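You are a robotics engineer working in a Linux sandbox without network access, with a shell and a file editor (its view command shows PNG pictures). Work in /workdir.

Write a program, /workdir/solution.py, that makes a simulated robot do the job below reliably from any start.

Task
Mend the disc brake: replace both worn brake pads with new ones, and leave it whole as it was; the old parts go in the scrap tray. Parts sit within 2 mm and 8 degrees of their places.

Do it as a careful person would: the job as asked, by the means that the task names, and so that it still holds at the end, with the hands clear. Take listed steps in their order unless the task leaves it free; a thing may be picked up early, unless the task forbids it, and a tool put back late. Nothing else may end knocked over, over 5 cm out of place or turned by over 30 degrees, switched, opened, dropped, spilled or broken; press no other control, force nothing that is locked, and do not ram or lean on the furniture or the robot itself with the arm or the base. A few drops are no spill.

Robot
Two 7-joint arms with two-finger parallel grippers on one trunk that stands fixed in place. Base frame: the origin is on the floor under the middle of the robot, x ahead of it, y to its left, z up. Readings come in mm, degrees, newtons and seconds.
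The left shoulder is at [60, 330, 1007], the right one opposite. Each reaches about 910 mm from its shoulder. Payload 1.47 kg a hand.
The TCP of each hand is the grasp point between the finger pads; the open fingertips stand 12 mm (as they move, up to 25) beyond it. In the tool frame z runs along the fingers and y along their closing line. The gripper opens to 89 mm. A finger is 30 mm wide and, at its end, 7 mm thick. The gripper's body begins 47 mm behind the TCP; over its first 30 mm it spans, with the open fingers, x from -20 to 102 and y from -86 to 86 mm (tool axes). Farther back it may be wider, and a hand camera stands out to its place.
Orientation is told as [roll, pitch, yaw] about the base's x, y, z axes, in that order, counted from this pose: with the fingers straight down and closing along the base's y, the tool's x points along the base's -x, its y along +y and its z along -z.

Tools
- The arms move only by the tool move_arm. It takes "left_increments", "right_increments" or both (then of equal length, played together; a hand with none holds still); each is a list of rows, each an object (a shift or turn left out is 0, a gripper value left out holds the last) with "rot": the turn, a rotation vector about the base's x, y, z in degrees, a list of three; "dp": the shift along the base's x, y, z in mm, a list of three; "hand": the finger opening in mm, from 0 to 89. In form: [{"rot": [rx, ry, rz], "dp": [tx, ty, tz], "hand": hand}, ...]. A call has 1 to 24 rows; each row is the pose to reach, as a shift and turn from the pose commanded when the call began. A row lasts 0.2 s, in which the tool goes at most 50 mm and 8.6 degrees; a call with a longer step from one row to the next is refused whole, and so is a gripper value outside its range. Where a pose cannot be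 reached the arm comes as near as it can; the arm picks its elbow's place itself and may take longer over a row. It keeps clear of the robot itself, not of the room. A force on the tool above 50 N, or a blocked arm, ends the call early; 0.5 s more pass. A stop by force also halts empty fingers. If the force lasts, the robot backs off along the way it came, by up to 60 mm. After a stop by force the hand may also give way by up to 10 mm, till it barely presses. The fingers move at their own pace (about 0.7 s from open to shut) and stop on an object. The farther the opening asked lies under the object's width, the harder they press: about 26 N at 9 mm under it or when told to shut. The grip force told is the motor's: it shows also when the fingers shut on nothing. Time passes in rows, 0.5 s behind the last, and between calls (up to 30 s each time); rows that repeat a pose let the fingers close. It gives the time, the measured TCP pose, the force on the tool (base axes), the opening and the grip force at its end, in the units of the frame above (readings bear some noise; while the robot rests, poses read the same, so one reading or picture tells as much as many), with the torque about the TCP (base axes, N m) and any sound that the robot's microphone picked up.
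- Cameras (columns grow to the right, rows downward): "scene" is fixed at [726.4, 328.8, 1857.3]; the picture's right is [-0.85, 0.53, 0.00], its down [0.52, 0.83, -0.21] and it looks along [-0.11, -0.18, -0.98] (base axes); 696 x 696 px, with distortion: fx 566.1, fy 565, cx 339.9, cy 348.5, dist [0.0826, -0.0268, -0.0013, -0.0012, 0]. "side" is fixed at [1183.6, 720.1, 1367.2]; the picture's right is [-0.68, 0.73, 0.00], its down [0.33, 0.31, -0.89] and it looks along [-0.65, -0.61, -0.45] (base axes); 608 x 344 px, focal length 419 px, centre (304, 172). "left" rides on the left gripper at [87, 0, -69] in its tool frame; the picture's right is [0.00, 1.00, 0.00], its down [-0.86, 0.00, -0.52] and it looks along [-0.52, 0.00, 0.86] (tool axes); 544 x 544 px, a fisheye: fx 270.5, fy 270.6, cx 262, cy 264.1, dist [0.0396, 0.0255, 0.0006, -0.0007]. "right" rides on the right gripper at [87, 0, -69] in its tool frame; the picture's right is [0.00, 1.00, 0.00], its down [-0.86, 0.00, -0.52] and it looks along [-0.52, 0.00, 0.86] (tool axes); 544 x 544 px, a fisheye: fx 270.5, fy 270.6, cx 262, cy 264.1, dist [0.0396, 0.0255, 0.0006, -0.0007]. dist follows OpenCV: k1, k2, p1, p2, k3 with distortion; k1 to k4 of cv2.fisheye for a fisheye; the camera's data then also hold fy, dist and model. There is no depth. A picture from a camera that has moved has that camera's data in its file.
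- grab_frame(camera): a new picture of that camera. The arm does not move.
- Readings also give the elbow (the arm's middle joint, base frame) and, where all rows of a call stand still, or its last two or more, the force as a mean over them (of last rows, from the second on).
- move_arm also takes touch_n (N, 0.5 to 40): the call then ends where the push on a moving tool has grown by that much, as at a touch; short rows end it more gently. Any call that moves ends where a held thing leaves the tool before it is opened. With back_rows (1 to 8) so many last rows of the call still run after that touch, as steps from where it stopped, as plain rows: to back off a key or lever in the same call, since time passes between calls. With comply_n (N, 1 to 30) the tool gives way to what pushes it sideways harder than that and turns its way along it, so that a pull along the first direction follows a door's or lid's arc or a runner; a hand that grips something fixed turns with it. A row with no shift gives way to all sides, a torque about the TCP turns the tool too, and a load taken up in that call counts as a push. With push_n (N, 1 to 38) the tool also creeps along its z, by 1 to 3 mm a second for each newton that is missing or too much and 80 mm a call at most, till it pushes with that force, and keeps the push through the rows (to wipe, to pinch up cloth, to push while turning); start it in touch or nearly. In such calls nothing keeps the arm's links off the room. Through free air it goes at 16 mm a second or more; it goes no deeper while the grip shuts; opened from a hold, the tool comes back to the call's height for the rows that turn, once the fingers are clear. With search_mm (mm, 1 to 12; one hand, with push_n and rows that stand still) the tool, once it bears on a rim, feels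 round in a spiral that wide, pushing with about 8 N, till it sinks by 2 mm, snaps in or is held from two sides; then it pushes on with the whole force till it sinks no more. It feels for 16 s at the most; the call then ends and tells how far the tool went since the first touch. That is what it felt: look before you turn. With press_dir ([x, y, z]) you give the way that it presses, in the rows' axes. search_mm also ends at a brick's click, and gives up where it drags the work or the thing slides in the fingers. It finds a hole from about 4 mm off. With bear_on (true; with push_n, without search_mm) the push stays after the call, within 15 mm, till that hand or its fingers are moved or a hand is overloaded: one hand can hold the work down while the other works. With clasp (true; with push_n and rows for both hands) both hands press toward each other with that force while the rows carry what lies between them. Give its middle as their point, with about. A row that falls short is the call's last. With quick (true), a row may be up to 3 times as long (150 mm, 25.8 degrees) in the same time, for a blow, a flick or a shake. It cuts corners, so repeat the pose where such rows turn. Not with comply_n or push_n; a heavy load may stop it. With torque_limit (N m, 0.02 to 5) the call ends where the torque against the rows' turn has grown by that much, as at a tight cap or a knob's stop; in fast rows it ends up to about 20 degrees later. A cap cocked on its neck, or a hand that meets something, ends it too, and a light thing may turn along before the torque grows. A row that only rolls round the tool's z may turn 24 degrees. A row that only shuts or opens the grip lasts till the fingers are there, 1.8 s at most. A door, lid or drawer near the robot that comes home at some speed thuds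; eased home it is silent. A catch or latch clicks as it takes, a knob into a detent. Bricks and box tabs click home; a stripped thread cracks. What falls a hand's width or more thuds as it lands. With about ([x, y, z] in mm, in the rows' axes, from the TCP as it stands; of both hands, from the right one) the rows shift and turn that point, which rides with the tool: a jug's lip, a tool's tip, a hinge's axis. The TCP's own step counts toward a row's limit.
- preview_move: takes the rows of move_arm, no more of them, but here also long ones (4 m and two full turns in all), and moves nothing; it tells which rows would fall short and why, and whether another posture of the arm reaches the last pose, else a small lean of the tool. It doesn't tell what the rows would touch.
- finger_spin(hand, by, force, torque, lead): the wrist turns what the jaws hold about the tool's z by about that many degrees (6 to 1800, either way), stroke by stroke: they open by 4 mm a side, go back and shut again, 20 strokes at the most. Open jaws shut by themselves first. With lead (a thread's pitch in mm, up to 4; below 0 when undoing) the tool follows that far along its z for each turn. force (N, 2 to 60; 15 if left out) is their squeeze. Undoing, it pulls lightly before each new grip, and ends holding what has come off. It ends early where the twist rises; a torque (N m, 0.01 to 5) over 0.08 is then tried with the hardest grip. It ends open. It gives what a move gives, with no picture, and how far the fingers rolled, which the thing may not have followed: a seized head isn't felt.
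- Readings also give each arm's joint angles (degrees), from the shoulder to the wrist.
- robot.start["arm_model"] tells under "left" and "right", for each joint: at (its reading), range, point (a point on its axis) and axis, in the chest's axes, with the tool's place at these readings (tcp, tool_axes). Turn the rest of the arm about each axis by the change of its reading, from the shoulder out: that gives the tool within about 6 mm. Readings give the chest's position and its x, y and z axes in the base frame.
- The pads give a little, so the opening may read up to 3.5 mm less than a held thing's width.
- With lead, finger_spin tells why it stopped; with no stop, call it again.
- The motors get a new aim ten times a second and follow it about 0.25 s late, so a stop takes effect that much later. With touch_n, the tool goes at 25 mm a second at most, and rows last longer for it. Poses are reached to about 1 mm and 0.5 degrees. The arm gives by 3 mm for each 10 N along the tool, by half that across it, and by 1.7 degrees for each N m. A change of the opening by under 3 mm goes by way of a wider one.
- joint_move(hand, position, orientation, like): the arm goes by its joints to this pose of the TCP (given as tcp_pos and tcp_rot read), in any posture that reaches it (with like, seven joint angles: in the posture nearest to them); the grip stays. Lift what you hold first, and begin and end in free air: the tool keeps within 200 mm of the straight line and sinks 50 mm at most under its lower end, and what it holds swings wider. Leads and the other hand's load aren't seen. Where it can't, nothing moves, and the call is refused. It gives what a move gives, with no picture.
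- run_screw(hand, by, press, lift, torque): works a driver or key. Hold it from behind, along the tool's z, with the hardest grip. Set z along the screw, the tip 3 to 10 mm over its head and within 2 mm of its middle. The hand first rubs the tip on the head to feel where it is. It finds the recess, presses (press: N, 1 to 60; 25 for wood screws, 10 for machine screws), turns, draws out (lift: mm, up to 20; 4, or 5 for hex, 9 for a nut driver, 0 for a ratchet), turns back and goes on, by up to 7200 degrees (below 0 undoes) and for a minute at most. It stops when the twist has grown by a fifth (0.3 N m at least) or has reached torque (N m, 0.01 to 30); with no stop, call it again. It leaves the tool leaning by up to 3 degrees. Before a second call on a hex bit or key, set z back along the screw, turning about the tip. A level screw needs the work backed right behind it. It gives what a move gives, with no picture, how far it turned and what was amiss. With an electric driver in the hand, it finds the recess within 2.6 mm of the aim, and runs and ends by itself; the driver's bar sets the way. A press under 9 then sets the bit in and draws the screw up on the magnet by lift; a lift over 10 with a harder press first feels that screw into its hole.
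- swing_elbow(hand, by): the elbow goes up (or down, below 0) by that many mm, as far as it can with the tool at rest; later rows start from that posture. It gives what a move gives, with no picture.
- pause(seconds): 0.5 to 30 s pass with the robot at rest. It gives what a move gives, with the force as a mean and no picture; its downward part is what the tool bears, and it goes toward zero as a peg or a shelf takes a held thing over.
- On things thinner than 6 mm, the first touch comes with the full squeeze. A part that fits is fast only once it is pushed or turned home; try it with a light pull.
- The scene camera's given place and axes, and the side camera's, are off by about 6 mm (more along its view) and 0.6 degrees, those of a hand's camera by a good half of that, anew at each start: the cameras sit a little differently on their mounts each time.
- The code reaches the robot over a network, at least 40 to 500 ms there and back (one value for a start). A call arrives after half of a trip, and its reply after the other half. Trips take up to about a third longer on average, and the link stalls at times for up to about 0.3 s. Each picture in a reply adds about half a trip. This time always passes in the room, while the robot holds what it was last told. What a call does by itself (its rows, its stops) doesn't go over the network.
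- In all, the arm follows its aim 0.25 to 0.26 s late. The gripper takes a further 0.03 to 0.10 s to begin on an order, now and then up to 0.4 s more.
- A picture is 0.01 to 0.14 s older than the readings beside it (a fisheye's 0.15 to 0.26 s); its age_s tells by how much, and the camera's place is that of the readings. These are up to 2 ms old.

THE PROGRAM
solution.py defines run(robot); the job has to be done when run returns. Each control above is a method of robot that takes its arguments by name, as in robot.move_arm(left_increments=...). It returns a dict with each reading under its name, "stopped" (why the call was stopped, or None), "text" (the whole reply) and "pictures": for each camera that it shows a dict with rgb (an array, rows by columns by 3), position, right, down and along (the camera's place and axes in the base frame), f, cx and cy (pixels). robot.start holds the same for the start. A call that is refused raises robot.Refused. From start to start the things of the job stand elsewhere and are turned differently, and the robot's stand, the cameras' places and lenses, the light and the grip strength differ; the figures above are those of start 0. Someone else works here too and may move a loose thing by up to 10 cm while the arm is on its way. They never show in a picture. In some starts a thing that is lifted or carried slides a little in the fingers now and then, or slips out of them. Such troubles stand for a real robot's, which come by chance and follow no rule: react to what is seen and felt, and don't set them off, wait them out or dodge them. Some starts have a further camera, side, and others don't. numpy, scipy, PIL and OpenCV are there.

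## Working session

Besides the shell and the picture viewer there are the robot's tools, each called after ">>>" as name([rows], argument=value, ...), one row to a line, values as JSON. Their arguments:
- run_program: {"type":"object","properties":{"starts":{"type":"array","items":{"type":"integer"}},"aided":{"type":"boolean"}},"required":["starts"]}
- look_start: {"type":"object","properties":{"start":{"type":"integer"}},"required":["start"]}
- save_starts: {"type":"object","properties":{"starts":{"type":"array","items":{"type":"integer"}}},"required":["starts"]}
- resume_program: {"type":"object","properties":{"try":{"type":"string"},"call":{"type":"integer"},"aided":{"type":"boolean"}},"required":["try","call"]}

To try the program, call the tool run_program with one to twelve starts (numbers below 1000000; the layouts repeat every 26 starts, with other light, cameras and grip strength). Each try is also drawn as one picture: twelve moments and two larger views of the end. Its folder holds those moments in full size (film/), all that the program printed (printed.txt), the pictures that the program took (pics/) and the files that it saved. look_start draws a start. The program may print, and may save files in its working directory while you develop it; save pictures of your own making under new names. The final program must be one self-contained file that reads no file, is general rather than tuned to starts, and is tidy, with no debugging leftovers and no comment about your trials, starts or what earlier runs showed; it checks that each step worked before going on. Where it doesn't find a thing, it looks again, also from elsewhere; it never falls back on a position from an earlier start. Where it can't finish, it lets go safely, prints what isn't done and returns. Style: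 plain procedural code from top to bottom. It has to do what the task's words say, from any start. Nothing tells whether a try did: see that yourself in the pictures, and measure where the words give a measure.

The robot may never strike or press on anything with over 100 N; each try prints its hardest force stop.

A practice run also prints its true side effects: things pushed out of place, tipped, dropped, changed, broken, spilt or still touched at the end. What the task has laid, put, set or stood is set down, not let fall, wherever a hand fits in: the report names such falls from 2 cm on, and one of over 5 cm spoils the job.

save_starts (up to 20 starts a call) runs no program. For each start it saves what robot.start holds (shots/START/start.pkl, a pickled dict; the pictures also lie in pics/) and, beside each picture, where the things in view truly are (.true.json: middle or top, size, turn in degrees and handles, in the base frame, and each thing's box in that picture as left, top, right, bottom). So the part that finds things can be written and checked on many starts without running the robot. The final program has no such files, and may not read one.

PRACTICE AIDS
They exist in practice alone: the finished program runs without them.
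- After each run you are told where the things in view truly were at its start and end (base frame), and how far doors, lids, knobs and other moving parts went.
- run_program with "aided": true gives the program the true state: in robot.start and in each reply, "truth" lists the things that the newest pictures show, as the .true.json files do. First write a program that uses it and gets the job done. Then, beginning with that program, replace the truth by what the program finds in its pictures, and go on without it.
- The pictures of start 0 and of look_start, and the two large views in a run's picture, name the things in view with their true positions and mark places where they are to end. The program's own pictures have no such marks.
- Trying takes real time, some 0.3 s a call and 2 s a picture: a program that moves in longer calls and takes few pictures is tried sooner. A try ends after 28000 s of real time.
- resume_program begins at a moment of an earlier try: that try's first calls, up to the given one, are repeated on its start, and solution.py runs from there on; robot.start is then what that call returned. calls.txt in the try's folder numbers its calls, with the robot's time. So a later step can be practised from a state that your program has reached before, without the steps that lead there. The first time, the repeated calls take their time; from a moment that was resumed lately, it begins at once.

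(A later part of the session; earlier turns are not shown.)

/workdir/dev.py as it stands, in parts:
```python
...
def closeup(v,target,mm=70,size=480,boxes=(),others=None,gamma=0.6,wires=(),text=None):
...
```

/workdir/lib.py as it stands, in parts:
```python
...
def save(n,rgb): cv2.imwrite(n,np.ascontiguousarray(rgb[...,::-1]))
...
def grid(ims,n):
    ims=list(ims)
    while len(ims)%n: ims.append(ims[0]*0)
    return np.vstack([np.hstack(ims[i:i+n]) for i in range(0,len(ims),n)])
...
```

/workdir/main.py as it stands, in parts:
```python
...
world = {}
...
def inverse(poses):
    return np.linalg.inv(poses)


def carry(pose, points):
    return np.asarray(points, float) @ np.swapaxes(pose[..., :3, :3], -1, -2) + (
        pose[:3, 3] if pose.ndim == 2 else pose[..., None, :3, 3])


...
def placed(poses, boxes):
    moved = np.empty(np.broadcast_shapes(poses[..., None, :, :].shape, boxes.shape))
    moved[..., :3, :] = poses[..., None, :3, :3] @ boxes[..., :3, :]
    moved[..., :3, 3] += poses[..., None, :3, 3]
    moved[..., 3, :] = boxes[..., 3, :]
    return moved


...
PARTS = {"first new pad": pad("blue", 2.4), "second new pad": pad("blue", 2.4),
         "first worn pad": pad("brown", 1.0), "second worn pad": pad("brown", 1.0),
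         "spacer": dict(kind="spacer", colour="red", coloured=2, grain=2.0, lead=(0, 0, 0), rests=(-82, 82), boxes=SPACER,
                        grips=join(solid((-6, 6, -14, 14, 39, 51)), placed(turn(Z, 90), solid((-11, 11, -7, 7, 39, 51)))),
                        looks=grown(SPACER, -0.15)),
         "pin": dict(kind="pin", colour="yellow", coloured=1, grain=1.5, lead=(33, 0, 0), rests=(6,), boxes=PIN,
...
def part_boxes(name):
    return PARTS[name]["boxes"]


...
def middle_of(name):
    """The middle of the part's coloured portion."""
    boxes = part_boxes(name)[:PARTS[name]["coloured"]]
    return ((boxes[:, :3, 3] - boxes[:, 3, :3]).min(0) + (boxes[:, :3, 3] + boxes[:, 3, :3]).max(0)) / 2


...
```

```bash
cd /workdir; cat src/f_find.py src/g_survey.py src/h_parts.py
```

```text
# ---------------------------------------------------------------- finding the fixtures

def tints(logs):
    """Redness, blueness and, with less weight, brightness of log colours."""
    return logs @ np.array([[1, 0, 0], [-1, -1, 0.4], [0, 1, 0]], np.float32)


def colour_map(view, colour):
    """How surely, from 0 to 1, each pixel has this colour."""
    red, green, blue = np.moveaxis(view["log"], 2, 0)
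    lead = {"red": np.minimum(red - green - 0.62, red - blue - 0.55),
            "brown": np.minimum(2 * (0.26 - np.abs(red - green - 0.59)), 5.0 - red),
            "yellow": np.minimum(green - blue - 0.62, 0.4 - np.abs(red - green - 0.15)),
            "wood": np.minimum(3 * (0.16 - np.abs(red - green - 0.2)), 2 * (0.22 - np.abs(green - blue - 0.35))),
            "green": np.minimum(green - red - 0.2, green - blue - 0.15),
            "dull blue": blue - red - 0.32,
            "blue": np.maximum(blue - red - 0.92, np.minimum(blue - red - 0.22, 3 * (blue - 5.38)))}[colour]
    return np.clip(0.5 + lead / 0.3, 0, 1)


def colour_patches(view, colour, height, smallest, largest):
    """Middles of the patches of this colour, taken to be at this height, whose size in mm² fits."""
    _, _, stats, middles = cv2.connectedComponentsWithStats(np.uint8(colour_map(view, colour) > 0.5))
    if len(middles) < 2:
        return np.empty((0, 3))
    points = on_level(view, middles[1:], height)
    areas = stats[1:, 4] * (length(points - eye_pose(view)[:3, 3]) / view["f"]) ** 2
    return points[(areas > smallest) & (areas < largest) & (length(points[:, :2]) < 1300)]


def standing(places):
    """Poses on the bench from rows of x, y and yaw."""
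    places = np.asarray(places, float)
    return shift(places[..., 0], places[..., 1], world["bench"]) @ turn(Z, places[..., 2])


def likeness(views, marks, poses, face=None):
    """How well each pose of a colour pattern agrees with the views: the correlations, summed."""
    points, expected = carry(poses, marks[0]), tints(marks[1])
    total = np.zeros(len(poses))
    for view in views:
        pixels = project(view, points)
        weights = (inside(view, pixels) * sample(view["free"], pixels))[..., None]
        count = weights.sum(1, keepdims=True) + 1e-6
        seen, meant = ((values - (values * weights).sum(1, keepdims=True) / count) * weights
                       for values in (tints(sample(view["log"], pixels)), expected))
        spread = ((seen ** 2).sum((1, 2)) + 0.02 * count.ravel()) * ((expected - expected.mean(0)) ** 2).sum()
        score = np.maximum((seen * meant).sum((1, 2)), 0) / np.sqrt(spread)
        if face is not None:
            score *= (unit(eye_pose(view)[:3, 3] - points.mean(1)) * (poses[:, :3, :3] @ face)).sum(1) > 0.1
        total += score ** 3
    return total ** (1 / 3)


def best_place(views, patterns, places, step, face=None):
    """The place (x, y, yaw), at or near one of those given, at which the patterns fit best; and how well."""
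    if not len(places):
        return None, 0.0
    moves = combinations((0, -1, 1), (0, -1, 1), (0, -1, 1)).T * step
    for keep, scale in ((8, 1), (6, 0.6), (4, 0.6), (2, 0.3), (1, 0.3), (1, 0.15), (1, 0)):
        scores = np.concatenate([np.mean([likeness(views, marks, standing(some), face) for marks in patterns], 0)
                                 for some in np.array_split(places, len(places) // 500 + 1)])
        order = np.argsort(-scores)[:keep]
        best, places = places[order[0]], np.unique((places[order, None] + scale * moves).reshape(-1, 3), axis=0)
    return best, scores.max()


def places_from_colour(views, colour, height, sizes, yaws):
    points = np.concatenate([colour_patches(view, colour, world["bench"] + height, *sizes) for view in views])
    return np.array([(x, y, yaw) for x, y, _ in points for yaw in yaws])


def find_brake(views):
    places = places_from_colour(views, "red", 122, (60, 1500), range(-180, 180, 8))
    place, score = best_place(views, [BRAKE_PATTERN, RACK_PATTERN], places, (6, 6, 4))
    return (standing(place), score) if score > 0.6 else (None, score)


def find_tray(views):
    places = places_from_colour(views, "yellow", 18, (1500, 20000), range(0, 180, 10))
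    place, score = best_place(views, [TRAY_PATTERN], places, (12, 12, 6))
    if score < 0.6:
        return None, score
    shapes = [dict(view, tone=60 * colour_map(view, "yellow")[..., None]) for view in views if view["camera"] in HANDS]
    place = fit_edges(shapes, lambda place: placed(standing(place), TRAY_LOOKS), place, 0.05,
                      placed(world["brake"], BRAKE), (20, 14, 8, 5, 3, 2))[0]
    return standing(place), score


def find_bottle(views):
    places = np.concatenate([places_from_colour(views, "green", height, (500, 15000), [0]).reshape(-1, 3) for height in (70, 110)])
    place, score = best_place(views, [BOTTLE_PATTERN], places, (15, 15, 0))
    return (standing(place), score) if score > 0.6 else (None, score)


def find_leaflet(views):
    brake = world["brake"]
    x, y, yaw = combinations(range(-300, 301, 20), range(200, 601, 20), range(-120, -59, 8))
    places = np.c_[carry(brake, np.c_[x, y, 0 * x])[:, :2], yaw + np.degrees(np.arctan2(brake[1, 0], brake[0, 0]))]
    place, score = best_place(views, [LEAFLET_PATTERN], places, (12, 12, 4), face=-BOARD[:3, 1])
    return (standing(place), score) if score > 0.45 else (None, score)


def find_bolt(view, point, reach):
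    """Pixel of the bright bolt head within reach of the point, or None."""
    steps = np.arange(-3 * (reach + 5), 3 * (reach + 5) + 1) / 3
    x, y = np.meshgrid(steps, steps)
    pixels = project(view, point + np.stack([x, y, 0 * x], -1))
    patch = sample(view["rgb"].min(2).astype(np.float32), pixels, cv2.INTER_CUBIC)
    middle = slice(3 * reach, -3 * reach)
    disc = np.clip(5 - 1.5 * np.hypot(x, y)[middle, middle], 0, 1).astype(np.float32)
    scores = cv2.matchTemplate(patch, disc, cv2.TM_CCOEFF_NORMED)
    row, column = np.unravel_index(scores.argmax(), scores.shape)
    if scores[row, column] < 0.72 or min(row, column) == 0 or max(row, column) == 6 * reach:
        return None
    fine = [(after - before) / (4 * peak - 2 * before - 2 * after)
            for before, peak, after in (scores[row, column - 1:column + 2], scores[row - 1:row + 2, column])]
    pixel = project(view, point + np.append((np.array([column, row]) + fine) / 3 - reach, 0))
    return pixel if inside(view, pixel, 12) else None


def calibrate(hand, views):
    """Fit the camera's mount and the places of brake and rack to the eight bolts. True if they agree."""
    def fixtures(values):
        brake = world["brake"] @ shift(*values[6:9]) @ turn(Z, values[9])
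        return brake, brake @ RACK_BESIDE_BRAKE @ shift(*values[10:12]) @ turn(Z, values[12])

    def bolts(values):
        return np.concatenate([carry(pose, BOLTS[name]) for name, pose in zip(BOLTS, fixtures(values))])

    values = np.append(world[hand]["mount"], np.zeros(7))
    stiffness = np.repeat([0.03, 0.3, 0.01, 0.5, 0.01, 0.6, 1.2], [3, 3, 2, 1, 1, 2, 1])
    for reach in (12, 6, 2):
        points, found = bolts(values), []
        standing_there = join(*map(placed, fixtures(values), (BRAKE, RACK)))
        for view in views:
            shown = ~hidden(points, eye_pose(view)[:3, 3], join(view["robot"], standing_there))
            found += [(view, k, find_bolt(view, points[k], reach)) for k in np.nonzero(shown)[0]]
        found = [entry for entry in found if entry[2] is not None]

        def misses(trial):
            heads = bolts(trial)
            return np.concatenate([project(view, heads[k], trial[:6]) - pixel for view, k, pixel in found] + [stiffness * trial])

        result = least_squares(misses, values, loss="soft_l1" if reach > 6 else "cauchy", f_scale=reach / 5)
        values = result.x
        world[hand]["mount"] = values[:6]
    met = np.array([k for _, k, _ in found], int)[length(result.fun[:-13].reshape(-1, 2)) < 0.9]
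    world['dbg']=(found,result.fun)
    print("CAL", len(found), len(met), np.median(np.abs(result.fun[:-13])).round(3), values.round(2))
    if min((met < 4).sum(), (met >= 4).sum()) < 8 or len(set(met)) < 6:
        return False
    world["brake"], world["rack"] = fixtures(values)
    world["bench"] = world["brake"][2, 3]
    return True


# ---------------------------------------------------------------- looking round

def angle_between(first, second):
    return np.degrees(np.arccos(np.clip((unit(first) * unit(second)).sum(-1), -1, 1)))


def look_at(hand, points, distances, earlier=(), without=()):
    """Picture the points from one of the distances, from a side unlike those of the earlier views."""
    middle = points.mean(0)
    yaw, lean, roll, aim, distance = combinations(range(0, 360, 20), (-40, -20, 0, 20, 40), (-25, 0, 25), (5, 28), distances)
    tools = shift(*middle) @ turn(Z, yaw) @ turn(Y, lean) @ turn(X, roll) @ DOWNWARD
    tools = tools @ shift(*-(world[hand]["lens"] + distance[:, None] * (turn(Y, -aim)[:, :3, 2])).T)
    fixed, load = obstacles(hand), load_of(hand)
    tools = tools[clearance(placed(tools, load), fixed) > FREE_AIR + 6]
    joints, reached = postures(hand, tools)
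    reached &= arm_clearance(hand, joints, load, fixed) > FREE_AIR + 6
    tools, joints = tools[reached], joints[reached]
    eyes = carry(tools, world[hand]["lens"][None])[:, 0]
    in_the_way = surroundings(without) if world["surveyed"] else join()
    scores = 3 - 3 * hidden(points, eyes[:, None], in_the_way).mean(1) - length(eyes - middle) / min(distances)
    scores -= np.abs(joints - joints_of(hand)).max(1) / 400 + (angle_between(eyes - middle, Z) / 60) ** 4
    scores += np.minimum(limit_margin(hand, joints), 15) / 60
    scores += np.min([np.minimum(angle_between(eyes - middle, view["given"][:3, 3] - middle), 45) / 30
                      + np.minimum(length(difference(view["tool"], tools)[1]), 80) / 100 for view in earlier] or [0], 0)
    for choice in np.argsort(-scores)[:6]:
        if route(hand, joints[choice]) is not None:
            travel(hand, joints[choice])
            return picture_at_rest(hand)
    raise Trouble("the %s hand finds no place to look from" % hand)


def picture_at_rest(hand):
    world["readings"] = world["robot"].pause(seconds=0.5)
    return dict(take_picture(hand), tool=tool_pose(hand))


def set_brake(pose):
    world["brake"], world["rack"] = pose, pose @ RACK_BESIDE_BRAKE
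    seat_old_parts()


def seat_old_parts():
    world["parts"].update(zip(WORN_PADS, world["brake"] @ SEATS["brake", "pad"][0]))
    world["parts"].update({name: world["brake"] @ SEATS["brake", name][0][0] for name in ("spacer", "pin")})


def bolt_points():
    return np.concatenate([carry(world[name], points) for name, points in BOLTS.items()])


def wake(robot):
    """Take in the robot's build and state. Returns the first views."""
    start = robot.start
    chest = shift(*start["chest position"])
    chest[:3, :3] = Rotation.from_matrix(np.array(start["chest axes"]).T).as_matrix()
    world.update(robot=robot, readings=start, chest=chest, bench=BENCH_HEIGHT, surveyed=False, parts={}, unsure=set(), hand=None)
    for hand in HANDS:
        world[hand] = build_arm(start["arm_model"][hand], chest)
        world[hand].update(aim=tool_pose(hand), lens=carry(inverse(tool_pose(hand)), start["pictures"][hand]["position"]))
    return [make_view(camera, picture) for camera, picture in start["pictures"].items()]


def use(hand):
    """Make this the working hand; the other stands by."""
    if world["hand"] != hand:
        stand_by(other_hand(hand))
        world["hand"] = hand


# ---------------------------------------------------------------- finding the loose parts

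CHANCE = np.random.default_rng(1)


def middle_of(name):
    """The middle of the part's coloured portion."""
    boxes = part_boxes(name)[:PARTS[name]["coloured"]]
    return ((boxes[:, :3, 3] - boxes[:, 3, :3]).min(0) + (boxes[:, :3, 3] + boxes[:, 3, :3]).max(0)) / 2


def alike(name):
    """The other things of the part's colour."""
    colour = PARTS[name]["colour"]
    return join(placed(world["tray"], TRAY) if colour == "yellow" else join(),
                *[placed(pose, part_boxes(other)) for other, pose in world["parts"].items()
                  if other != name and PARTS[other]["colour"] == colour])


def colour_shares(view, colour, pixels, blur):
    """How surely the pixels show a part of this colour. Dull blue counts for little in front of the blue stand."""
    def shares(shade):
        return sample(cv2.GaussianBlur(colour_map(view, shade), (0, 0), blur), pixels)

    if colour != "blue":
        return shares(colour)
    on_stand = covers(view, pixels, grown(placed(world["brake"], BRAKE), 0.7))
    return np.maximum(shares("blue"), shares("dull blue") * np.where(on_stand, 0.35, 1))


def lines_of_sight(name, views, middle, spacing):
    """Rays round the middle: origins, directions, free lengths and how much each speaks for the part (-1 to 1)."""
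    grid = combinations(*[np.arange(-40, 40, spacing)] * 2).T
    grid, lines = grid[length(grid) < 40], []
    for view in views:
        eye = eye_pose(view)[:3, 3]
        across = unit(np.cross(middle - eye, view["given"][:3, 1]))
        points = middle + grid @ [across, unit(np.cross(middle - eye, across))]
        pixels, directions = project(view, points), unit(points - eye)
        shares = colour_shares(view, PARTS[name]["colour"], pixels, 0.4 * spacing * view["f"] / length(middle - eye))
        enter, leave = trace(eye, directions, grown(surroundings([name]), -0.5))
        free = np.where((enter < leave) & (enter > 0), enter, 2000).min(1, initial=2000)
        weights = (2 * shares - 1) * inside(view, pixels) * sample(view["free"], pixels) * spacing ** 2
        weights[(weights > 0) & covers(view, pixels, grown(alike(name), 0.5))] = 0
        lines.append(np.c_[np.tile(eye, (len(grid), 1)), directions, free, weights])
    return np.concatenate(lines)


def agreement(name, poses, lines):
    """For each pose of the part, the summed say of the rays that meet its coloured faces, and the most it could be."""
    totals, coloured = [], PARTS[name]["coloured"]
    for some in np.array_split(poses, len(poses) * len(lines) // 30000 + 1):
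        enter, leave = trace(carry(inverse(some), lines[:, :3]), lines[:, 3:6] @ some[:, :3, :3], part_boxes(name))
        depths = np.where(enter < leave, enter, np.inf)
        met = depths[..., :coloured].min(2) < np.minimum(lines[:, 6], depths[..., coloured:].min(2, initial=np.inf))
        totals.append([met @ lines[:, 7], met @ (lines[:, 7] != 0).astype(float) * np.abs(lines[:, 7]).max()])
    return np.concatenate(totals, 1)


def shows(name, view, pose):
    """How well, from -1 to 1, a view bears out that the part has this pose; 0 if it can't tell."""
    total, most = agreement(name, pose[None], lines_of_sight(name, [view], carry(pose, middle_of(name)), 1.5))[:, 0]
    return total / max(most, 60)


def fit_part(name, views, frames, mounting, freedom):
    """The frame, near one of those given, in which the mounted part fits the views best; and how well, from 0 to 1.

    The frames vary by the three shifts and turns that freedom marks. A wholly free part has to rest on something.
    """
    part, others, free = PARTS[name], surroundings([name]), np.eye(6)[np.array(freedom, bool)]
    middle = carry(frames @ mounting, middle_of(name)[None]).mean((0, 1))
    coarse, fine = (lines_of_sight(name, views, middle, spacing) for spacing in part["grain"] * np.array([2, 1]))

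    def unrest(frames):
        return all(freedom) * np.maximum(np.abs(clearance(placed(frames @ mounting, part["boxes"]), others)) - 0.7, 0)

    def jostle(*shape):
        return CHANCE.normal(size=shape + (6,)) * [1, 1, 1, 3, 3, 3] * freedom

    def polish(frame):
        values, share = fit_edges(views, lambda values: placed(frame @ nudge(values @ free) @ mounting, part["looks"]),
                                  np.zeros(len(free)), free @ np.repeat([0.3, 0.1], 3), others)
        frame = frame @ nudge(values @ free)
        total, most = agreement(name, frame[None] @ mounting, fine)[:, 0]
        return frame, share * max(total, 0) / max(most, 100) / (1 + 0.1 * unrest(frame[None])[0])

    found, scores = [polish(frames[0])], agreement(name, frames @ mounting, coarse)[0]
    for keep, spread, lines in ((80, 3, coarse), (60, 3, coarse), (40, 2, coarse), (30, 1.5, coarse),
                                (16, 1, fine), (10, 0.7, fine), (8, 0.5, fine), (6, 0.3, fine)):
        steps = jostle(keep, 24) * spread * (np.arange(24) > 0)[:, None]
        trials = (frames[np.argsort(-scores)[:keep], None] @ nudge(steps)).reshape(-1, 4, 4)
        scores = (agreement(name, trials @ mounting, lines)[0] * (1 - 0.02 / spread * unrest(trials))).reshape(keep, 24)
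        frames, scores = trials[24 * np.arange(keep) + scores.argmax(1)], scores.max(1)
    if name == "pin" and all(freedom):
        frames = join(frames, shift(*frames[scores.argmax(), :3, 3]) @ turn(Z, range(0, 360, 10)) @ turn(Y, 5))
    found += [polish(frame) for frame in frames]
    for _ in range(6):
        found.append(polish(max(found, key=lambda entry: entry[1])[0] @ nudge(jostle())))
    world['dbg']=np.array([f[1] for f in found])
    return max(found, key=lambda entry: entry[1])


def locate(name, views, near):
    """The pose of a part that lies close to a point, and how well, from 0 to 1, it fits the views."""
    frames, centring = shift(*(near + CHANCE.normal(0, 3, (5000, 3))).T), shift(*-middle_of(name))
    frames[:, :3, :3] = Rotation.from_quat(CHANCE.normal(size=(5000, 4))).as_matrix()
    if name in world["parts"] and length(carry(world["parts"][name], middle_of(name)) - near) < 20:
        frames[0] = world["parts"][name] @ inverse(centring)
    frame, quality = fit_part(name, views, frames, centring, [1] * 6)
    if name == "pin":
        frame = frame @ turn(X, np.degrees(np.arctan2(-frame[2, 1], frame[2, 2])))
    return frame @ centring, quality


def likeliest_place(name, views, centre, reach, rejected=()):
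    """The point within reach of the centre at which the views agree best on the part's colour, or None."""
    steps, heights = np.arange(-reach, reach, 4.0), np.array([4.0, 14, 26, 44, 100])
    points = combinations(heights + world["bench"], steps + centre[0], steps + centre[1]).T[:, [1, 2, 0]].reshape(len(heights), -1, 3)
    votes, voters = np.zeros((2,) + points.shape[:2])
    for view in views:
        eye, pixels = eye_pose(view)[:3, 3], project(view, points)
        weights = inside(view, pixels) * sample(view["free"], pixels) * 250 / length(points - eye)
        weights[:3] *= ~hidden(points[1], eye, surroundings([name]))
        shares = sample(colour_map(view, PARTS[name]["colour"]), pixels)
        shares[shares > 0] *= ~covers(view, pixels[shares > 0], grown(alike(name), 3))
        votes, voters = votes + weights * shares, voters + weights
    blur = part_boxes(name)[0, 3, 1] / 8 * np.array([0, 1, 1])
    votes, voters = (gaussian_filter(values.reshape(len(heights), len(steps), -1), blur).ravel() for values in (votes, voters))
    points = points.reshape(-1, 3)
    scores = votes / (voters + 0.3) - length(points - centre) / 3000
    for height, thing, span in ((44, "rack", 160), (100, "brake", 55)):
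        scores[(points[:, 2] == world["bench"] + height) & (length((points - world[thing][:3, 3])[:, :2]) > span)] = 0
    for point in rejected:
        scores[length((points - point)[:, :2]) < 25] = 0
    return points[scores.argmax()] if scores.max() > 0.08 else None
```

```bash
cd /workdir; cat src/i_plan.py; cat src/k_run.py
```

```text
# ---------------------------------------------------------------- planning grasps and seats

FINGER_GAP, STEEP = 3.5, -0.35
ESCAPES = np.array([distance * unit(Z + lean * turn(Z, yaw)[:3, 0]) for distance in (15, 25, 40, 60, 85)
                    for lean, yaw in [(0, 0)] + [(0.7, yaw) for yaw in range(0, 360, 45)]])


def make_seat(pose, place, out=8 * Z, steps=None, cost=0.0):
    return dict(pose=pose, place=place, out=out, steps=steps, cost=cost)


def fixture_seats(name, place):
    poses, out, steps = SEATS[place, PARTS[name]["kind"]]
    axes = world[place][:3, :3]
    return [make_seat(world[place] @ pose, place, axes @ out, np.array(steps) @ axes.T) for pose in poses]


def seat_of(name):
    """Where the part is: in a seat of a fixture, though maybe not home, or loose."""
    pose = world["parts"][name]
    for seat in fixture_seats(name, "brake") + fixture_seats(name, "rack"):
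        offset, twist = difference(seat["pose"], pose)
        rise = offset @ unit(seat["out"])
        if length(offset - rise * unit(seat["out"])) < 5 and rise < 0.8 * length(seat["out"]) and length(twist) < 15:
            return dict(seat, pose=pose, rise=rise)
    in_tray = np.abs(carry(inverse(world["tray"]) @ pose, middle_of(name))) < TRAY[0, 3, :3] + [-6, -6, 28]
    return make_seat(pose, "tray" if in_tray.all() else "bench")


def lying(name, spot, lean, yaw):
    """The part's poses with its lowest corner over the spot's level."""
    poses = turn(Z, yaw) @ turn(Y, lean) @ shift(*-middle_of(name))
    boxes = placed(poses, part_boxes(name))
    lowest = (boxes[..., 2, 3] - (np.abs(boxes[..., 2, :3]) * boxes[..., 3, :3]).sum(-1)).min(-1)
    return spot @ shift(0.0, 0.0, -lowest) @ poses


def tray_seats(name):
    """Ways to lay the part in the tray; the flatter it lies when let go, the better."""
    x, y, lean, yaw = combinations((-26, 0, 26), (-11, 0, 11), (-90, -75, -60, -45, -25, 25, 45, 60, 73), range(0, 360, 45))
    poses = lying(name, world["tray"] @ shift(x, y, 4.0), lean, yaw)
    walls = join(placed(world["tray"], TRAY[1:]), surroundings([name, "tray"])[1:])
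    gaps = clearance(placed(poses, part_boxes(name)), walls, 6)
    costs = 8 * np.cos(np.radians(lean)) ** 3 + 4 / np.maximum(gaps, 0.1) + 2 * (x == 0)
    return [make_seat(pose, "tray", cost=cost) for pose, cost in zip(poses[gaps > 2], costs[gaps > 2])]


def bench_seats(name):
    """Ways to lay the part down on bare bench near the rack."""
    places = carry(world["rack"], combinations(range(-150, 151, 30), range(-30, 211, 30), [0]).T)
    ground = places[:, None] + spots(12, (-42, 42, -42, 42, 0, 0))
    wood, seen = np.zeros((2,) + ground.shape[:2])
    for view in world["survey"]:
        pixels = project(view, ground)
        shown = inside(view, pixels) * sample(view["free"], pixels) * ~hidden(ground, eye_pose(view)[:3, 3], surroundings())
        wood, seen = wood + shown * sample(colour_map(view, "wood"), pixels), seen + shown
    room = clearance(placed(shift(*places.T), solid((0, 0, 0, 0, 5, 150))), surroundings([name])[1:], 90)
    room *= (wood / (seen + 0.1)).mean(1) > 0.7
    chosen = []
    while room.max() > 40 and len(chosen) < 6:
        chosen.append(places[room.argmax()])
        room[length(places - chosen[-1]) < 50] = 0
    rests = PARTS[name]["rests"]
    leans, yaws = combinations([*rests, *([-60, -30, 0, 30, 55] if holder_of(name) else [])], range(0, 360, 30))
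    return [make_seat(pose, "bench", cost=50 * (lean not in rests))
            for place in chosen for pose, lean in zip(lying(name, shift(*place), leans, yaws), leans)]


def free_seats(name, place):
    if place in ("tray", "bench"):
        return tray_seats(name) if place == "tray" else bench_seats(name)
    in_the_way = [placed(pose, part_boxes(other)) for other, pose in world["parts"].items() if other != name
                  and (PARTS[other]["kind"] == PARTS[name]["kind"] or seat_of(other)["place"] != "brake")]
    return [seat for seat in fixture_seats(name, place) if clearance(
        placed(shift(*np.outer(seat["out"], [0, 0.5, 1])) @ seat["pose"], part_boxes(name)), join(*in_the_way)).min() > 1.5]


def hand_at(tools, width, opening):
    """The room that the hand takes as it shuts from the opening on the width; its body counts as bulkier than it is."""
    boxes = gripper(width, opening)
    boxes[8:] = grown(boxes[8:], 2.5)
    return placed(tools, boxes)


def make_grasps(tools, width, opening, costs):
    """Records of the tool's pose and the hand's room in the part's frame, the fingers' two widths and the cost."""
    boxes = hand_at(tools, width, opening)
    grasps = np.zeros(len(tools), [("tool", float, (4, 4)), ("room", float, boxes.shape[1:]),
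                                   ("width", float), ("opening", float), ("cost", float)])
    for field, values in zip(grasps.dtype.names, (tools, boxes, width, opening, costs)):
        grasps[field] = values
    return grasps


def grasp_choices(hand, name, poses, skew=0.0):
    """Ways to grip the part from above in any of the poses, square to its faces or by chance up to skew degrees off.

    A scant hold costs, and so does a poor sight of the end that leads.
    """
    part, choices = PARTS[name], []
    table = combinations(range(-180, 180, 15), (0, 180), (1, 2.4, 4, 6, 8, 10.5, 13), (-10, -7, -3.5, 0, 3.5, 7, 10))
    for rank, grip in enumerate(part["grips"]):
        tilt, flip, bite, aside = np.tile(table, 6) if skew else table
        frame, (depth, half, height) = np.vstack([grip[:3], [0, 0, 0, 1]]), grip[3, :3]
        tip, opening = tip_length(2 * half), 2 * half + 2 * FINGER_GAP + skew / 3
        askew = CHANCE.uniform(-1, 1, (len(tilt), 3)) * [skew, min(skew, 7), skew]
        tools = frame @ turn(Y, tilt) @ turn(askew) @ shift(aside, 0.0, tip - bite) @ turn(Z, flip) @ DOWNWARD
        costs = np.sqrt(rank) + np.abs(aside) / 25 + np.maximum(8 - bite, 0) / 10 + length(askew[:, ::2]) / 4
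        downward = (np.unique(poses[:, 2, :3].round(2), axis=0) @ tools[:, :3, 2].T < STEEP).any(0)
        tools, costs = tools[downward], costs[downward]
        local = carry(inverse(tools) @ frame, spots(1.5, *[(-depth, depth, y, y, -height, height) for y in (-half, half)]))
        cover = (np.abs(local[..., 0]) < np.where(local[..., 2] < tip - 2.5, 15, 12.5)) & (local[..., 2] < tip)
        cover = np.min([side.mean(1) for side in np.split(cover, 2, 1)], 0)
        tools, costs = tools[cover > 0.5], (costs + 6 * (1 - cover))[cover > 0.5]
        eyes = carry(tools, world[hand]["lens"][None])[:, 0]
        costs += np.maximum(8 - angle_between(frame[:3, 3] - eyes, part["lead"] - eyes), 0) / 3
        usable = clearance(placed(tools, gripper(opening - 4, opening)[:6]), part["boxes"], 2) > 0.8
        choices.append(make_grasps(tools[usable], 2 * half, opening, costs[usable]))
    return np.concatenate(choices)


def between_fingers(way, tool):
    """The way without its share along the fingers' closing line."""
    return way - tool[..., :3, 1] * (way * tool[..., :3, 1]).sum(-1, keepdims=True)


def holding_costs(hand, name, seats, grasps):
    """For each seat and grasp, the cost of holding the part there and drawing it out; infinite if that can't be done."""
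    fixed, costs = surroundings([name]), np.full((len(seats), len(grasps)), np.inf)
    poses, outs = (np.array([seat[key] for seat in seats]).reshape(shape) for key, shape in (("pose", (-1, 4, 4)), ("out", (-1, 3))))
    pairs = np.argwhere(poses[:, 2, :3] @ grasps["tool"][:, :3, 2].T < STEEP)
    for some in np.array_split(pairs, len(pairs) // 2000 + 1):
        s, g = some.T
        gaps = np.full(len(s), np.inf)
        for share, things in ((0, fixed[:1]), (0, fixed), (1, fixed), (0.5, fixed), (0.2, fixed)):
            ways = between_fingers(outs[s], poses[s] @ grasps["tool"][g])
            gaps = np.minimum(gaps, clearance(placed(shift(*share * ways.T) @ poses[s], grasps["room"][g]), things, 5))
            s, g, gaps = s[gaps > 0.3], g[gaps > 0.3], gaps[gaps > 0.3]
        if len(s):
            tools = poses[s] @ grasps["tool"][g]
            joints, reached = postures(hand, tools)
            reached &= solve(hand, shift(*(outs[s] + ESCAPES[0]).T) @ tools, joints, 5)[1]
            arm_gaps = clearance(arm_boxes(hand, joints), no_go([name]), 40)
            lean = angle_between(tools[:, :3, 2], -Z) / 45
            cost = (3 / (gaps + 0.3) + 20 / np.maximum(arm_gaps, 1) + lean ** 2 + lean ** 6 / 2
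                    + 8 / (np.maximum(limit_margin(hand, joints), 0) + 4))
            costs[s, g] = np.where(reached & (arm_gaps > FREE_AIR + 4), cost, np.inf)
    return costs


def way_out(hand, name, seat, grasp):
    """The tool's poses from the seat to free air, with or without the part, and the posture at their end; or None."""
    fixed, held = surroundings([name]), placed(inverse(grasp["tool"]), part_boxes(name))
    home, opened = seat["pose"] @ grasp["tool"], gripper(grasp["opening"])
    start = shift(*between_fingers(seat["out"], home)) @ home
    ends = shift(*ESCAPES.T) @ start
    joints, free = solve(hand, ends, np.repeat(postures(hand, start[None])[0], len(ends), 0), 8)
    left_behind = placed(seat["pose"], part_boxes(name))
    free &= arm_clearance(hand, joints, join(hand_at(np.eye(4), grasp["width"], grasp["opening"]), held), no_go([name])) > FREE_AIR + 1
    free &= clearance(placed(ends, opened), left_behind) > FREE_AIR + 1
    drawn_out = placed(shift(*np.outer(start[:3, 3] - home[:3, 3], [0, 0.3, 0.6, 1])) @ home, held)
    gaps = clearance(drawn_out, fixed)
    free &= seat["steps"] is not None or gaps.min() > min(gaps[0], 0) - 1
    for share in (0.05, 0.12, 0.25, 0.45, 0.7):
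        tools = shift(*share * ESCAPES.T) @ start
        free &= clearance(hand_at(tools, grasp["width"], grasp["opening"]), fixed) > 1
        free &= clearance(placed(tools, held), fixed) > min(gaps[-1], 1) - 0.5
        free &= clearance(placed(tools, opened), left_behind) > 0.8
    if not free.any():
        return None
    return dict(hand=hand, seat=seat, grasp=grasp, poses=[home, start, ends[free.argmax()]], joints=joints[free.argmax()])


def best_transfer(hand, name, seats, whim=0.0, skew=0.0):
    """The way by which to take the part (None if it is held) and the way by which to put it in a seat; or None."""
    held = world[hand]["holds"] == name
    if held:
        grasps, costs = world[hand]["grasp"][None], np.zeros(1)
    else:
        grasps = grasp_choices(hand, name, world["parts"][name][None], skew)
        costs = grasps["cost"] + holding_costs(hand, name, [seat_of(name)], grasps)[0] + whim * CHANCE.random(len(grasps))
        usable = np.argsort(costs)[:min(np.isfinite(costs).sum(), 20000 // (len(seats) + 1))]
        grasps, costs = grasps[usable], costs[usable]
    table = holding_costs(hand, name, seats, grasps) + costs
    table += (np.array([seat["cost"] for seat in seats]) + whim * CHANCE.random(len(seats)))[:, None]
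    for _ in range(40):
        if not np.isfinite(table).any():
            break
        s, g = np.unravel_index(table.argmin(), table.shape)
        taking = None if held else way_out(hand, name, seat_of(name), grasps[g])
        putting = way_out(hand, name, seats[s], grasps[g])
        if putting and (held or taking):
            return taking, putting
        table[s if held or taking else slice(None), g] = np.inf
    return None


def with_onward_costs(hand, name, seats, goals):
    """The seats, each with the cost added of going on from it to one of the goals; a high one where that can't be done."""
    grasps = grasp_choices(hand, name, np.array([goal["pose"] for goal in goals]).reshape(-1, 4, 4))
    costs = holding_costs(hand, name, goals, grasps) + np.array([goal["cost"] for goal in goals])[:, None]
    costs = grasps["cost"] + costs.min(0, initial=np.inf)
    onward = (holding_costs(hand, name, seats, grasps[np.isfinite(costs)]) + costs[np.isfinite(costs)]).min(1, initial=40)
    return [dict(seat, cost=seat["cost"] + cost) for seat, cost in zip(seats, onward)]


def next_transfer(name, place, whim):
    """The ways for the part's next move toward the place: straight there, or else to the rack or bench for a new grip.

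    The brake is served from the rack alone, where the part stands square.
    """
    holder, now = holder_of(name), seat_of(name)["place"]
    stations = {"brake": ["brake", "rack", "bench"], "rack": ["rack", "bench"], "tray": ["tray", "bench"], "bench": ["bench"]}[place]
    if place == "brake" and (holder or now not in ("brake", "rack")):
        stations = stations[1:]
    hands = [holder] if holder else [world["best hand"], other_hand(world["best hand"])]
    for skew, hand, station in itertools.product((0,) if holder else (0, 10, 18, 25, 25), hands, stations):
        if station != now or station != "rack" or place == "rack" or holder:
            seats = free_seats(name, station)
            if station == "bench":
                seats = with_onward_costs(world["best hand"], name, seats, free_seats(name, "tray" if place == "tray" else "rack"))
            ways = best_transfer(hand, name, seats, whim, skew)
            if ways:
                return ways
    raise Trouble("there is no way to move the %s" % name)


# ---------------------------------------------------------------- the job

FINDERS = {"tray": find_tray, "bottle": find_bottle, "leaflet": find_leaflet}


def look_round(names, views):
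    """Find the named things that stand round the brake, looking from more places while one of them is missing."""
    views, looks = list(views), []
    for x, y in ((0, -60), (0, 130), (130, -60), (-110, 30), (120, 200), (60, -180), (-90, 200)):
        looks.append(look_at(world["hand"], carry(world["brake"], [[x, y, 40]]), (420, 480, 540), looks))
        if len(looks) >= 3:
            found = {name: FINDERS[name](views + looks)[0] for name in names}
            if all(pose is not None for pose in found.values()):
                break
    world.update(found)
    if world["tray"] is None:
        raise Trouble("the scrap tray is nowhere to be seen")
    return looks


def search_brake(views):
    """Find the brake roughly: in the first views, or else with the arms out of the way and from the hands."""
    for hand in HANDS:
        rise = world["bench"] + TALLEST + 60 - tool_pose(hand)[2, 3]
        if rise > 0:
            slide(hand, shift(0, 0, rise) @ tool_pose(hand))
    for hand, x, y in [("right", 520, -100), ("right", 480, -420), ("left", 520, 100), ("left", 480, 420), (None, 0, 0)]:
        brake = find_brake(views)[0]
        if brake is not None:
            return set_brake(brake)
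        if hand:
            use(hand)
            views += [look_at(hand, np.array([[x, y, world["bench"]]]), (480, 540, 600)), take_picture("scene")]
    raise Trouble("the brake is nowhere to be seen")


def survey(views):
    """Find the fixtures, choose the working hand, and gauge its camera on the bolts of brake and rack."""
    search_brake(views)
    spans = {hand: length(world["brake"][:3, 3] - world[hand]["points"][0]) - 15 * (hand == "right") for hand in HANDS}
    hand = world["best hand"] = "right" if spans["right"] < 620 else min(spans, key=spans.get)
    use(hand)
    views = views + [take_picture("scene")]
    overview, close = look_round(FINDERS, views), []
    world["surveyed"] = True
    for _ in range(9):
        brake = find_brake(close if len(close) >= 5 else views + overview)[0] if len(close) in (0, 5, 7) else None
        if brake is not None:
            set_brake(brake)
        if len(close) >= 5 and calibrate(hand, close):
            break
        close.append(look_at(hand, bolt_points(), (210, 260, 330), close))
    else:
        raise Trouble("the bolts of brake and rack can't be made out")
    seat_old_parts()
    world["survey"] = overview + close
    world["tray"] = next(pose for pose in (find_tray(world["survey"])[0], world["tray"]) if pose is not None)


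def near_rack(name):
    slots = join(*[placed(seat["pose"], part_boxes(part)) for part in ("pin", "spacer") for seat in fixture_seats(part, "rack")[:1]])
    return clearance(placed(world["parts"][name][None], part_boxes(name)), slots)[0] < 14


def run(robot):
    steps = [("pin", "rack"), ("spacer", "rack"), *[(name, "tray") for name in WORN_PADS],
             *[(name, "brake") for name in NEW_PADS], ("spacer", "brake"), ("pin", "brake")]
    try:
        survey(wake(robot))
        for name in NEW_PADS:
            find(name)
        for name in NEW_PADS:
            if near_rack(name):
                bring(name, "rack")
        while steps:
            bring(*steps[0])
            steps.pop(0)
    except Trouble as trouble:
        print("Gave up:", trouble)
        print("Not done:", ", ".join("%s to the %s" % step for step in steps))
    stand_by(world["hand"])
```

```bash
cd /workdir; cat src/j_handle.py; cat runs/017_start6/printed.txt; ls runs/017_start6 runs/017_start6/pics
```

```text
# ---------------------------------------------------------------- handling a part

def look_over(points):
    """Fresh views of the bench round the points, from the fixed camera and from high above."""
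    use(world["best hand"])
    views = []
    for point in points:
        views.append(look_at(world["hand"], point[None], (400, 470, 540), views))
    return views + [take_picture("scene")]


def find(name):
    """Take a close look at the part: where it is thought to be, or else wherever its colour shows."""
    known, rejected, overview = name in world["parts"], [], world["survey"]
    centre = near = carry(world["parts"][name], middle_of(name)) if known else world["rack"][:3, 3]
    for attempt in range(6):
        if attempt % 2:
            overview = look_over(carry(world["brake"], [[-60, -110, 0], [60, 0, 0], [-60, 90, 0]]))
        if attempt or not known:
            near = likeliest_place(name, overview, centre, 380, rejected)
        if near is None:
            continue
        views, hands = [], [world["best hand"], other_hand(world["best hand"])]
        while len(views) < 3 and near is not None and hands:
            try:
                use(hands[0])
                views.append(look_at(hands[0], near + spots(12, (-18, 18, -18, 18, 0, 8)), (130, 170, 220), views, [name]))
            except Trouble:
                hands.pop(0)
        spot = likeliest_place(name, views, near, 28)
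        pose, quality = (None, 0) if spot is None else locate(name, views, spot)
        if quality > 0.2:
            world["parts"][name] = pose
            world["unsure"].discard(name)
            return
        rejected.append(near)
    raise Trouble("the %s is nowhere to be seen" % name)


def gripping(hand):
    grasp = world[hand]["grasp"]
    return grasp["width"] - 4.5 < opening_of(hand) < grasp["opening"] - 4 and world["readings"][hand + "_gripper_force"] > 8


def let_go(hand):
    """Open the fingers; what they held is taken to be where they are, till it has been looked at."""
    name, grasp = world[hand]["holds"], world[hand]["grasp"]
    world["parts"][name] = tool_pose(hand) @ inverse(grasp["tool"])
    world["unsure"].add(name)
    world[hand]["holds"] = None
    set_opening(hand, grasp["opening"])


def withdraw(hand, poses, force):
    """Go back from a seat to free air. A part that sticks or slips is left behind."""
    for pose in poses[1:]:
        if not slide(hand, pose, step=5, rest=0, touch_n=force):
            if world[hand]["holds"]:
                let_go(hand)
            if not slide(hand, pose, step=3, touch_n=25):
                raise Trouble("the %s hand is caught" % hand)


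def take(name, way):
    """Grip the part and bring it to free air."""
    hand, grasp, (home, start, hover) = way["hand"], way["grasp"].copy(), way["poses"]
    use(hand)
    set_opening(hand, grasp["opening"])
    travel(hand, way["joints"], hover)
    world["unsure"].add(name)
    if shows(name, picture_at_rest(hand), world["parts"][name]) < -0.15:
        raise Trouble("the %s is no longer where it was" % name)
    if slide(hand, start, step=4, touch_n=3):
        approach = shift(*3 * unit(start[:3, 3] - home[:3, 3])) @ home
        bias = trim(hand, approach) if slide(hand, approach, step=2, touch_n=3) else None
        if bias is not None:
            slide(hand, shift(*bias) @ home, step=1, touch_n=3)
    offset, twist = difference(np.eye(4), inverse(home) @ tool_pose(hand))
    if length(offset) < 2:
        grasp["tool"] = grasp["tool"] @ nudge(np.append(offset, twist) * [1, 0, 1, 0, 1, 0])
        world[hand].update(holds=name, grasp=grasp)
        set_opening(hand, max(grasp["width"] - 12, 0))
        if not gripping(hand):
            let_go(hand)
    withdraw(hand, way["poses"], 20 if way["seat"]["place"] == "brake" else 10)
    if world[hand]["holds"] != name or not gripping(hand):
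        raise Trouble("the %s did not come away in the fingers" % name)
    world["unsure"].discard(name)


def trim(hand, target):
    """Work off what the tool lacks of a target that it was sent to. Returns by how much it has to aim beside it."""
    for _ in range(2):
        lack = target[:3, 3] - tool_pose(hand)[:3, 3]
        if length(lack) > 0.25:
            slide(hand, shift(*lack) @ world[hand]["aim"], touch_n=3)
    return world[hand]["aim"][:3, 3] - tool_pose(hand)[:3, 3]


def measure_hold(hand, view):
    """See whether the part has slid in the fingers, and if so take its new place there. Returns how far it went."""
    name, grasp = world[hand]["holds"], world[hand]["grasp"]
    pivot, freedom = shift(0, 0, tip_length(grasp["width"]) - 5), [1, 0, 1, 0, 1, 0]
    mounting = inverse(grasp["tool"] @ pivot)
    slides = CHANCE.normal(size=(600, 6)) * [3, 0, 4, 0, 12, 0] * (np.arange(600) > 0)[:, None]
    frame, quality = fit_part(name, [view], view["tool"] @ pivot @ nudge(slides), mounting, freedom)
    ends = [PARTS[name]["lead"], middle_of(name)]
    moved = length(carry(frame @ mounting, ends) - carry(view["tool"] @ pivot @ mounting, ends)).max()
    if quality < 0.2 or moved < 1.5:
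        return 0.0
    grasp["tool"] = inverse(frame @ mounting) @ view["tool"]
    return moved


def feel_in(hand, home, seat, firm):
    """Bring the held part home; where it meets a rim, lift it a little and try beside that. True once it is in."""
    axis, grid = unit(seat["out"]), combinations(range(-3, 4), range(-2, 3)).T
    pattern = np.unique(grid @ seat["steps"], axis=0)
    pattern = pattern[np.argsort(length(pattern))]
    bias = trim(hand, shift(*seat["out"]) @ home)
    centre, tried, deepest = np.zeros(3), 0, np.inf
    for _ in range(45):
        beside = centre + pattern[tried % len(pattern)]
        error = tool_pose(hand)[:3, 3] - home[:3, 3]
        slide(hand, shift(*beside + bias + axis * ((error - bias) @ axis)) @ home, touch_n=6)
        slide(hand, shift(*beside + bias - 2.5 * axis) @ home, step=1.2, touch_n=min(3.5 + tried / 5, 8))
        error = tool_pose(hand)[:3, 3] - home[:3, 3]
        if firm and error @ axis < 6 and gripping(hand):
            slide(hand, shift(*beside + bias - 6 * axis) @ home, step=1, touch_n=firm)
            error = tool_pose(hand)[:3, 3] - home[:3, 3]
        short = error @ axis
        if short < 1.3 or not gripping(hand):
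            return gripping(hand)
        bias = bias + (beside - error + short * axis) / 2
        centre, tried, deepest = (beside, 1, short) if short < deepest - 1.5 else (centre, tried + 1, deepest)
        if tried > max(len(pattern), 8) or (short < 4 and tried > 4):
            break
        slide(hand, shift(*2.5 * axis) @ world[hand]["aim"])
    return short < 4


def tray_is_there(view):
    points = carry(world["tray"], spots(8, (-50, 50, -35, 35, 6, 6)))
    pixels = project(view, points)
    shown = inside(view, pixels) * sample(view["free"], pixels) * ~hidden(
        points, eye_pose(view)[:3, 3], grown(join(surroundings(["tray"]), placed(view["tool"], load_of(view["camera"]))), 3))
    return (shown * (1 - sample(colour_map(view, "yellow"), pixels))).sum() <= 0.15 * shown.sum() + 1


def put(name, way):
    """Carry the held part to its seat, set it in, let go and leave."""
    hand, seat = way["hand"], way["seat"]
    travel(hand, way["joints"], way["poses"][2])
    view = picture_at_rest(hand)
    if not gripping(hand):
        raise Trouble("the %s has slipped out" % name)
    if seat["place"] == "tray" and not tray_is_there(view):
        look_round(["tray"], [])
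        raise Trouble("the tray is no longer where it was")
    if measure_hold(hand, view) > 5:
        raise Trouble("the %s has slid in the fingers" % name)
    poses = seat["pose"] @ world[hand]["grasp"]["tool"] @ inverse(way["poses"][0]) @ way["poses"]
    down = slide(hand, poses[1], step=4, touch_n=3)
    if down and seat["steps"] is not None:
        down = feel_in(hand, poses[0], seat, 18 if (name, seat["place"]) == ("pin", "brake") else 0)
    elif down:
        down = not slide(hand, shift(0, 0, -6) @ poses[0], step=1.2, touch_n=2.5) and tool_pose(hand)[2, 3] < poses[0][2, 3] + 7
    if down or not gripping(hand):
        let_go(hand)
    withdraw(hand, poses, 20)
    if not down:
        raise Trouble("the %s did not go into its place" % name)
    if seat["place"] == "brake" and shows(name, picture_at_rest(hand), seat["pose"]) > -0.15:
        world["parts"][name] = seat["pose"]
        world["unsure"].discard(name)


def is_in(name, place):
    if holder_of(name) or name in world["unsure"]:
        return False
    seat = seat_of(name)
    return seat["place"] == place and seat.get("rise", 0) < 2.5


def bring(name, place):
    """Move the part, by as many transfers as it takes, till it is seen to be in the place."""
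    setbacks = 0
    for _ in range(24):
        if name in world["unsure"]:
            find(name)
        if is_in(name, place):
            return
        taking, putting = next_transfer(name, place, min(setbacks, 3))
        try:
            if taking:
                take(name, taking)
            put(name, putting)
        except Trouble as trouble:
            print("Setback:", trouble)
            setbacks += 1
            world["readings"] = world["robot"].pause(seconds=1)
            if holder_of(name) and not gripping(holder_of(name)):
                let_go(holder_of(name))
            if setbacks > 8:
                break
    raise Trouble("the %s could not be brought to the %s" % (name, place))
CAL 32 31 0.132 [ 0.55  0.01 -8.56 -0.59  0.26  0.39 -1.85  0.01  0.09  2.14  0.01 -0.13 -0.05]
  39.7 SURVEY right [550.19  10.01 820.09] [('tray', array([-116.,  137.])), ('bottle', array([ 202., -141.])), ('leaflet', array([-22., 292.]))] cpu10
  57.7   locate first new pad [  41.84 -139.93    3.74] x[ 0.1  -0.03  0.99] z[ 0.96 -0.28 -0.1 ] q0.67 cpu3
  73.6   locate second new pad [-163.16 -164.78   16.1 ] x[ 0.21 -0.31  0.93] z[ 0.61 -0.7  -0.37] q0.72 cpu2
  73.6 PLAN pin -> rack right g0 th-15f b1 a10 [-132.99 -125.01   21.3 ] x[ 1. -0.  0.] z[0. 0. 1.] cpu0
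  78.1    slide [ -90.28 -183.52   96.21] err [ 0.24 -0.32  0.45] F [ 0.3 -0.3 -0.4] w 17.7 0.1 {'opening': 18.0, 'rest': 1.0} 
  81.9   shows pin 0.48
  94.4    slide [-39.09  -0.36 116.21] err [0.63 0.36 0.52] F [ 0.1 -0.4  0.4] w 10.9 27.9 {'opening': 0.0, 'rest': 1.0} 
  96.7    slide [-78.79   0.4  115.71] err [ 0.63  0.4  -0.07] F [0.7 0.  0.9] w 10.9 28.1 {'step': 5.0, 'rest': 0.0, 'touch_n': 20.0}  heard: pop
 100.9   hold pin [-12.73  13.26] rot-14.8 lead [-10.95   0.03 -28.69] q0.31 q0 0.15 cpu1
Setback: the pin has slid in the fingers
 103.8 PLAN pin -> rack right g0 th-30f b-15 a-5 [-132.99 -125.01   21.3 ] x[ 1. -0.  0.] z[0. 0. 1.] cpu0
 106.3   hold pin [0.81 6.06] rot-15.7 lead [ -3.21  -0.   -16.31] q0.27 q0 0.21 cpu1
Setback: the pin has slid in the fingers
 109.2 PLAN pin -> bench right g0 th-45f b-19 a-9 [-155.05   -2.02    5.65] x[-0.86  0.5  -0.1 ] z[-0.09  0.05  0.99] cpu1
 117.5   hold pin [-1.    5.84] rot-7.5 lead [  0.97  -0.55 -11.04] q0.31 q0 0.22 cpu1
Setback: the pin has slid in the fingers
 120.3 PLAN pin -> bench right g0 th-53f b-23 a-13 [-155.05   -2.02    5.65] x[-0.86  0.5  -0.1 ] z[-0.09  0.05  0.99] cpu1
 123.9   hold pin [0.01 0.05] rot0.4 lead [-0.24  0.14  0.32] q0.26 q0 0.26 cpu1
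Setback: the pin did not go into its place
 138.7 PLAN pin -> bench right g0 th-53f b-23 a-13 [-152.87    0.17    5.65] x[-0.5   0.86 -0.1 ] z[-0.05  0.09  0.99] cpu1
Setback: the pin has slipped out
 145.9    slide [-136.56  -27.87   97.41] err [-0.    0.15  0.39] F [ 1.2  0.1 -0.2] w 18.2 0.0 {'opening': 18.0, 'rest': 1.0} 
Gave up: the pin is nowhere to be seen
Not done: pin to the rack, spacer to the rack, first worn pad to the tray, second worn pad to the tray, first new pad to the brake, second new pad to the brake, spacer to the brake, pin to the brake
runs/017_start6:
calls.txt
film
film.png
log.pkl
pics
printed.txt
solution.py

runs/017_start6/pics:
000_left.json
000_left.png
000_right.json
000_right.png
000_scene.json
000_scene.png
000_side.json
000_side.png
002_scene.json
002_scene.png
005_right.json
005_right.png
009_right.json
009_right.png
013_right.json
013_right.png
017_right.json
017_right.png
021_right.json
021_right.png
024_right.json
024_right.png
028_right.json
028_right.png
031_right.json
031_right.png
035_right.json
035_right.png
040_right.json
040_right.png
045_right.json
045_right.png
049_right.json
049_right.png
052_right.json
052_right.png
056_right.json
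056_right.png
061_right.json
061_right.png
075_right.json
075_right.png
080_right.json
080_right.png
086_right.json
086_right.png
091_right.json
091_right.png
101_right.json
101_right.png
107_right.json
107_right.png
112_right.json
112_right.png
115_right.json
115_right.png
118_right.json
118_right.png
122_right.json
122_right.png
125_right.json
125_right.png
126_scene.json
126_scene.png
129_right.json
129_right.png
132_right.json
132_right.png
136_right.json
136_right.png
137_scene.json
137_scene.png
140_right.json
140_right.png
143_right.json
143_right.png
147_right.json
147_right.png
148_scene.json
148_scene.png
```

```bash
cd /workdir; cat > t28.py <<'E'
from dev import *
import sys
run=sys.argv[1]; sel=[int(a) for a in sys.argv[2:]]
L=pickle.load(open(f'runs/{run}/log.pkl','rb'))
def dev(v):
    v=dict(v);v.update(tone=16*np.sqrt(v['rgb'].astype(np.float32)),log=np.log(cv2.GaussianBlur(v['rgb'].astype(np.float32),(0,0),0.7)+8));return v
ims=[]
for i,e in enumerate(L['log']):
    print(i,e['kind'],e['name'],round(e['quality'],2),e['world']['readings']['t'])
    if i not in sel: continue
    M.world.clear();M.world.update(e['world'])
    for v in e['views']:
        v=dev(v);n=e['name'];P=e['pose'];c=M.carry(P,M.middle_of(n))
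        b=M.placed(P,M.PARTS[n]['looks']);w=[]
        if e['kind']=='hold':
            h=v['camera'];P0=v['tool']@M.inverse(M.world[h]['grasp']['tool']);c=M.carry(P0,M.middle_of(n));w=[M.placed(P0,M.part_boxes(n))]
        ims.append(closeup(v,c,90,400,text='%d %s'%(i,e['kind'])))
        ims.append(closeup(v,c,90,400,boxes=[b],wires=w))
save(grid(ims,4))
E
python3 t28.py 017_start6 2 3 4 5; grep -n "def save" -A8 lib.py; grep -n "def grid" -A10 lib.py
```

```text
0 locate first new pad 0.67 57.7
1 locate second new pad 0.72 73.6
2 shows pin 0.48 81.9
3 hold pin 0.31 100.9
4 hold pin 0.27 106.3
5 hold pin 0.31 117.5
6 hold pin 0.26 123.9
24:def save(n,rgb): cv2.imwrite(n,np.ascontiguousarray(rgb[...,::-1]))
25-def loadpic(p):
26-    c=json.load(open(p.replace('.png','.json')))
27-    c={k:(np.array(v) if isinstance(v,list) else v) for k,v in c.items()}
28-    c['rgb']=cv2.imread(p)[...,::-1].copy()
29-    return c
30-def ortho(c,ctr,half,res=2.0,z=None):
31-    n=int(2*half*res)
32-    u=(np.arange(n)-n/2+.5)/res
43:def grid(ims,n):
44-    ims=list(ims)
45-    while len(ims)%n: ims.append(ims[0]*0)
46-    return np.vstack([np.hstack(ims[i:i+n]) for i in range(0,len(ims),n)])
47-from scipy.spatial.transform import Rotation as Rot
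48-R0=np.diag([-1.,1,-1])
49-def rpy2R(r): return Rot.from_euler('xyz',r,degrees=True).as_matrix()@R0
50-def virt(c,target,up,f,size):
51-    # re-render as a pinhole camera looking at target
52-    a=np.array(target,float)-c['position'];a/=np.linalg.norm(a)
53-    r=np.cross(a,up);r/=np.linalg.norm(r);d=np.cross(a,r)Traceback (most recent call last):
  File "/workdir/t28.py", line 19, in <module>
    save(grid(ims,4))
    ~~~~^^^^^^^^^^^^^
TypeError: save() missing 1 required positional argument: 'rgb'
```

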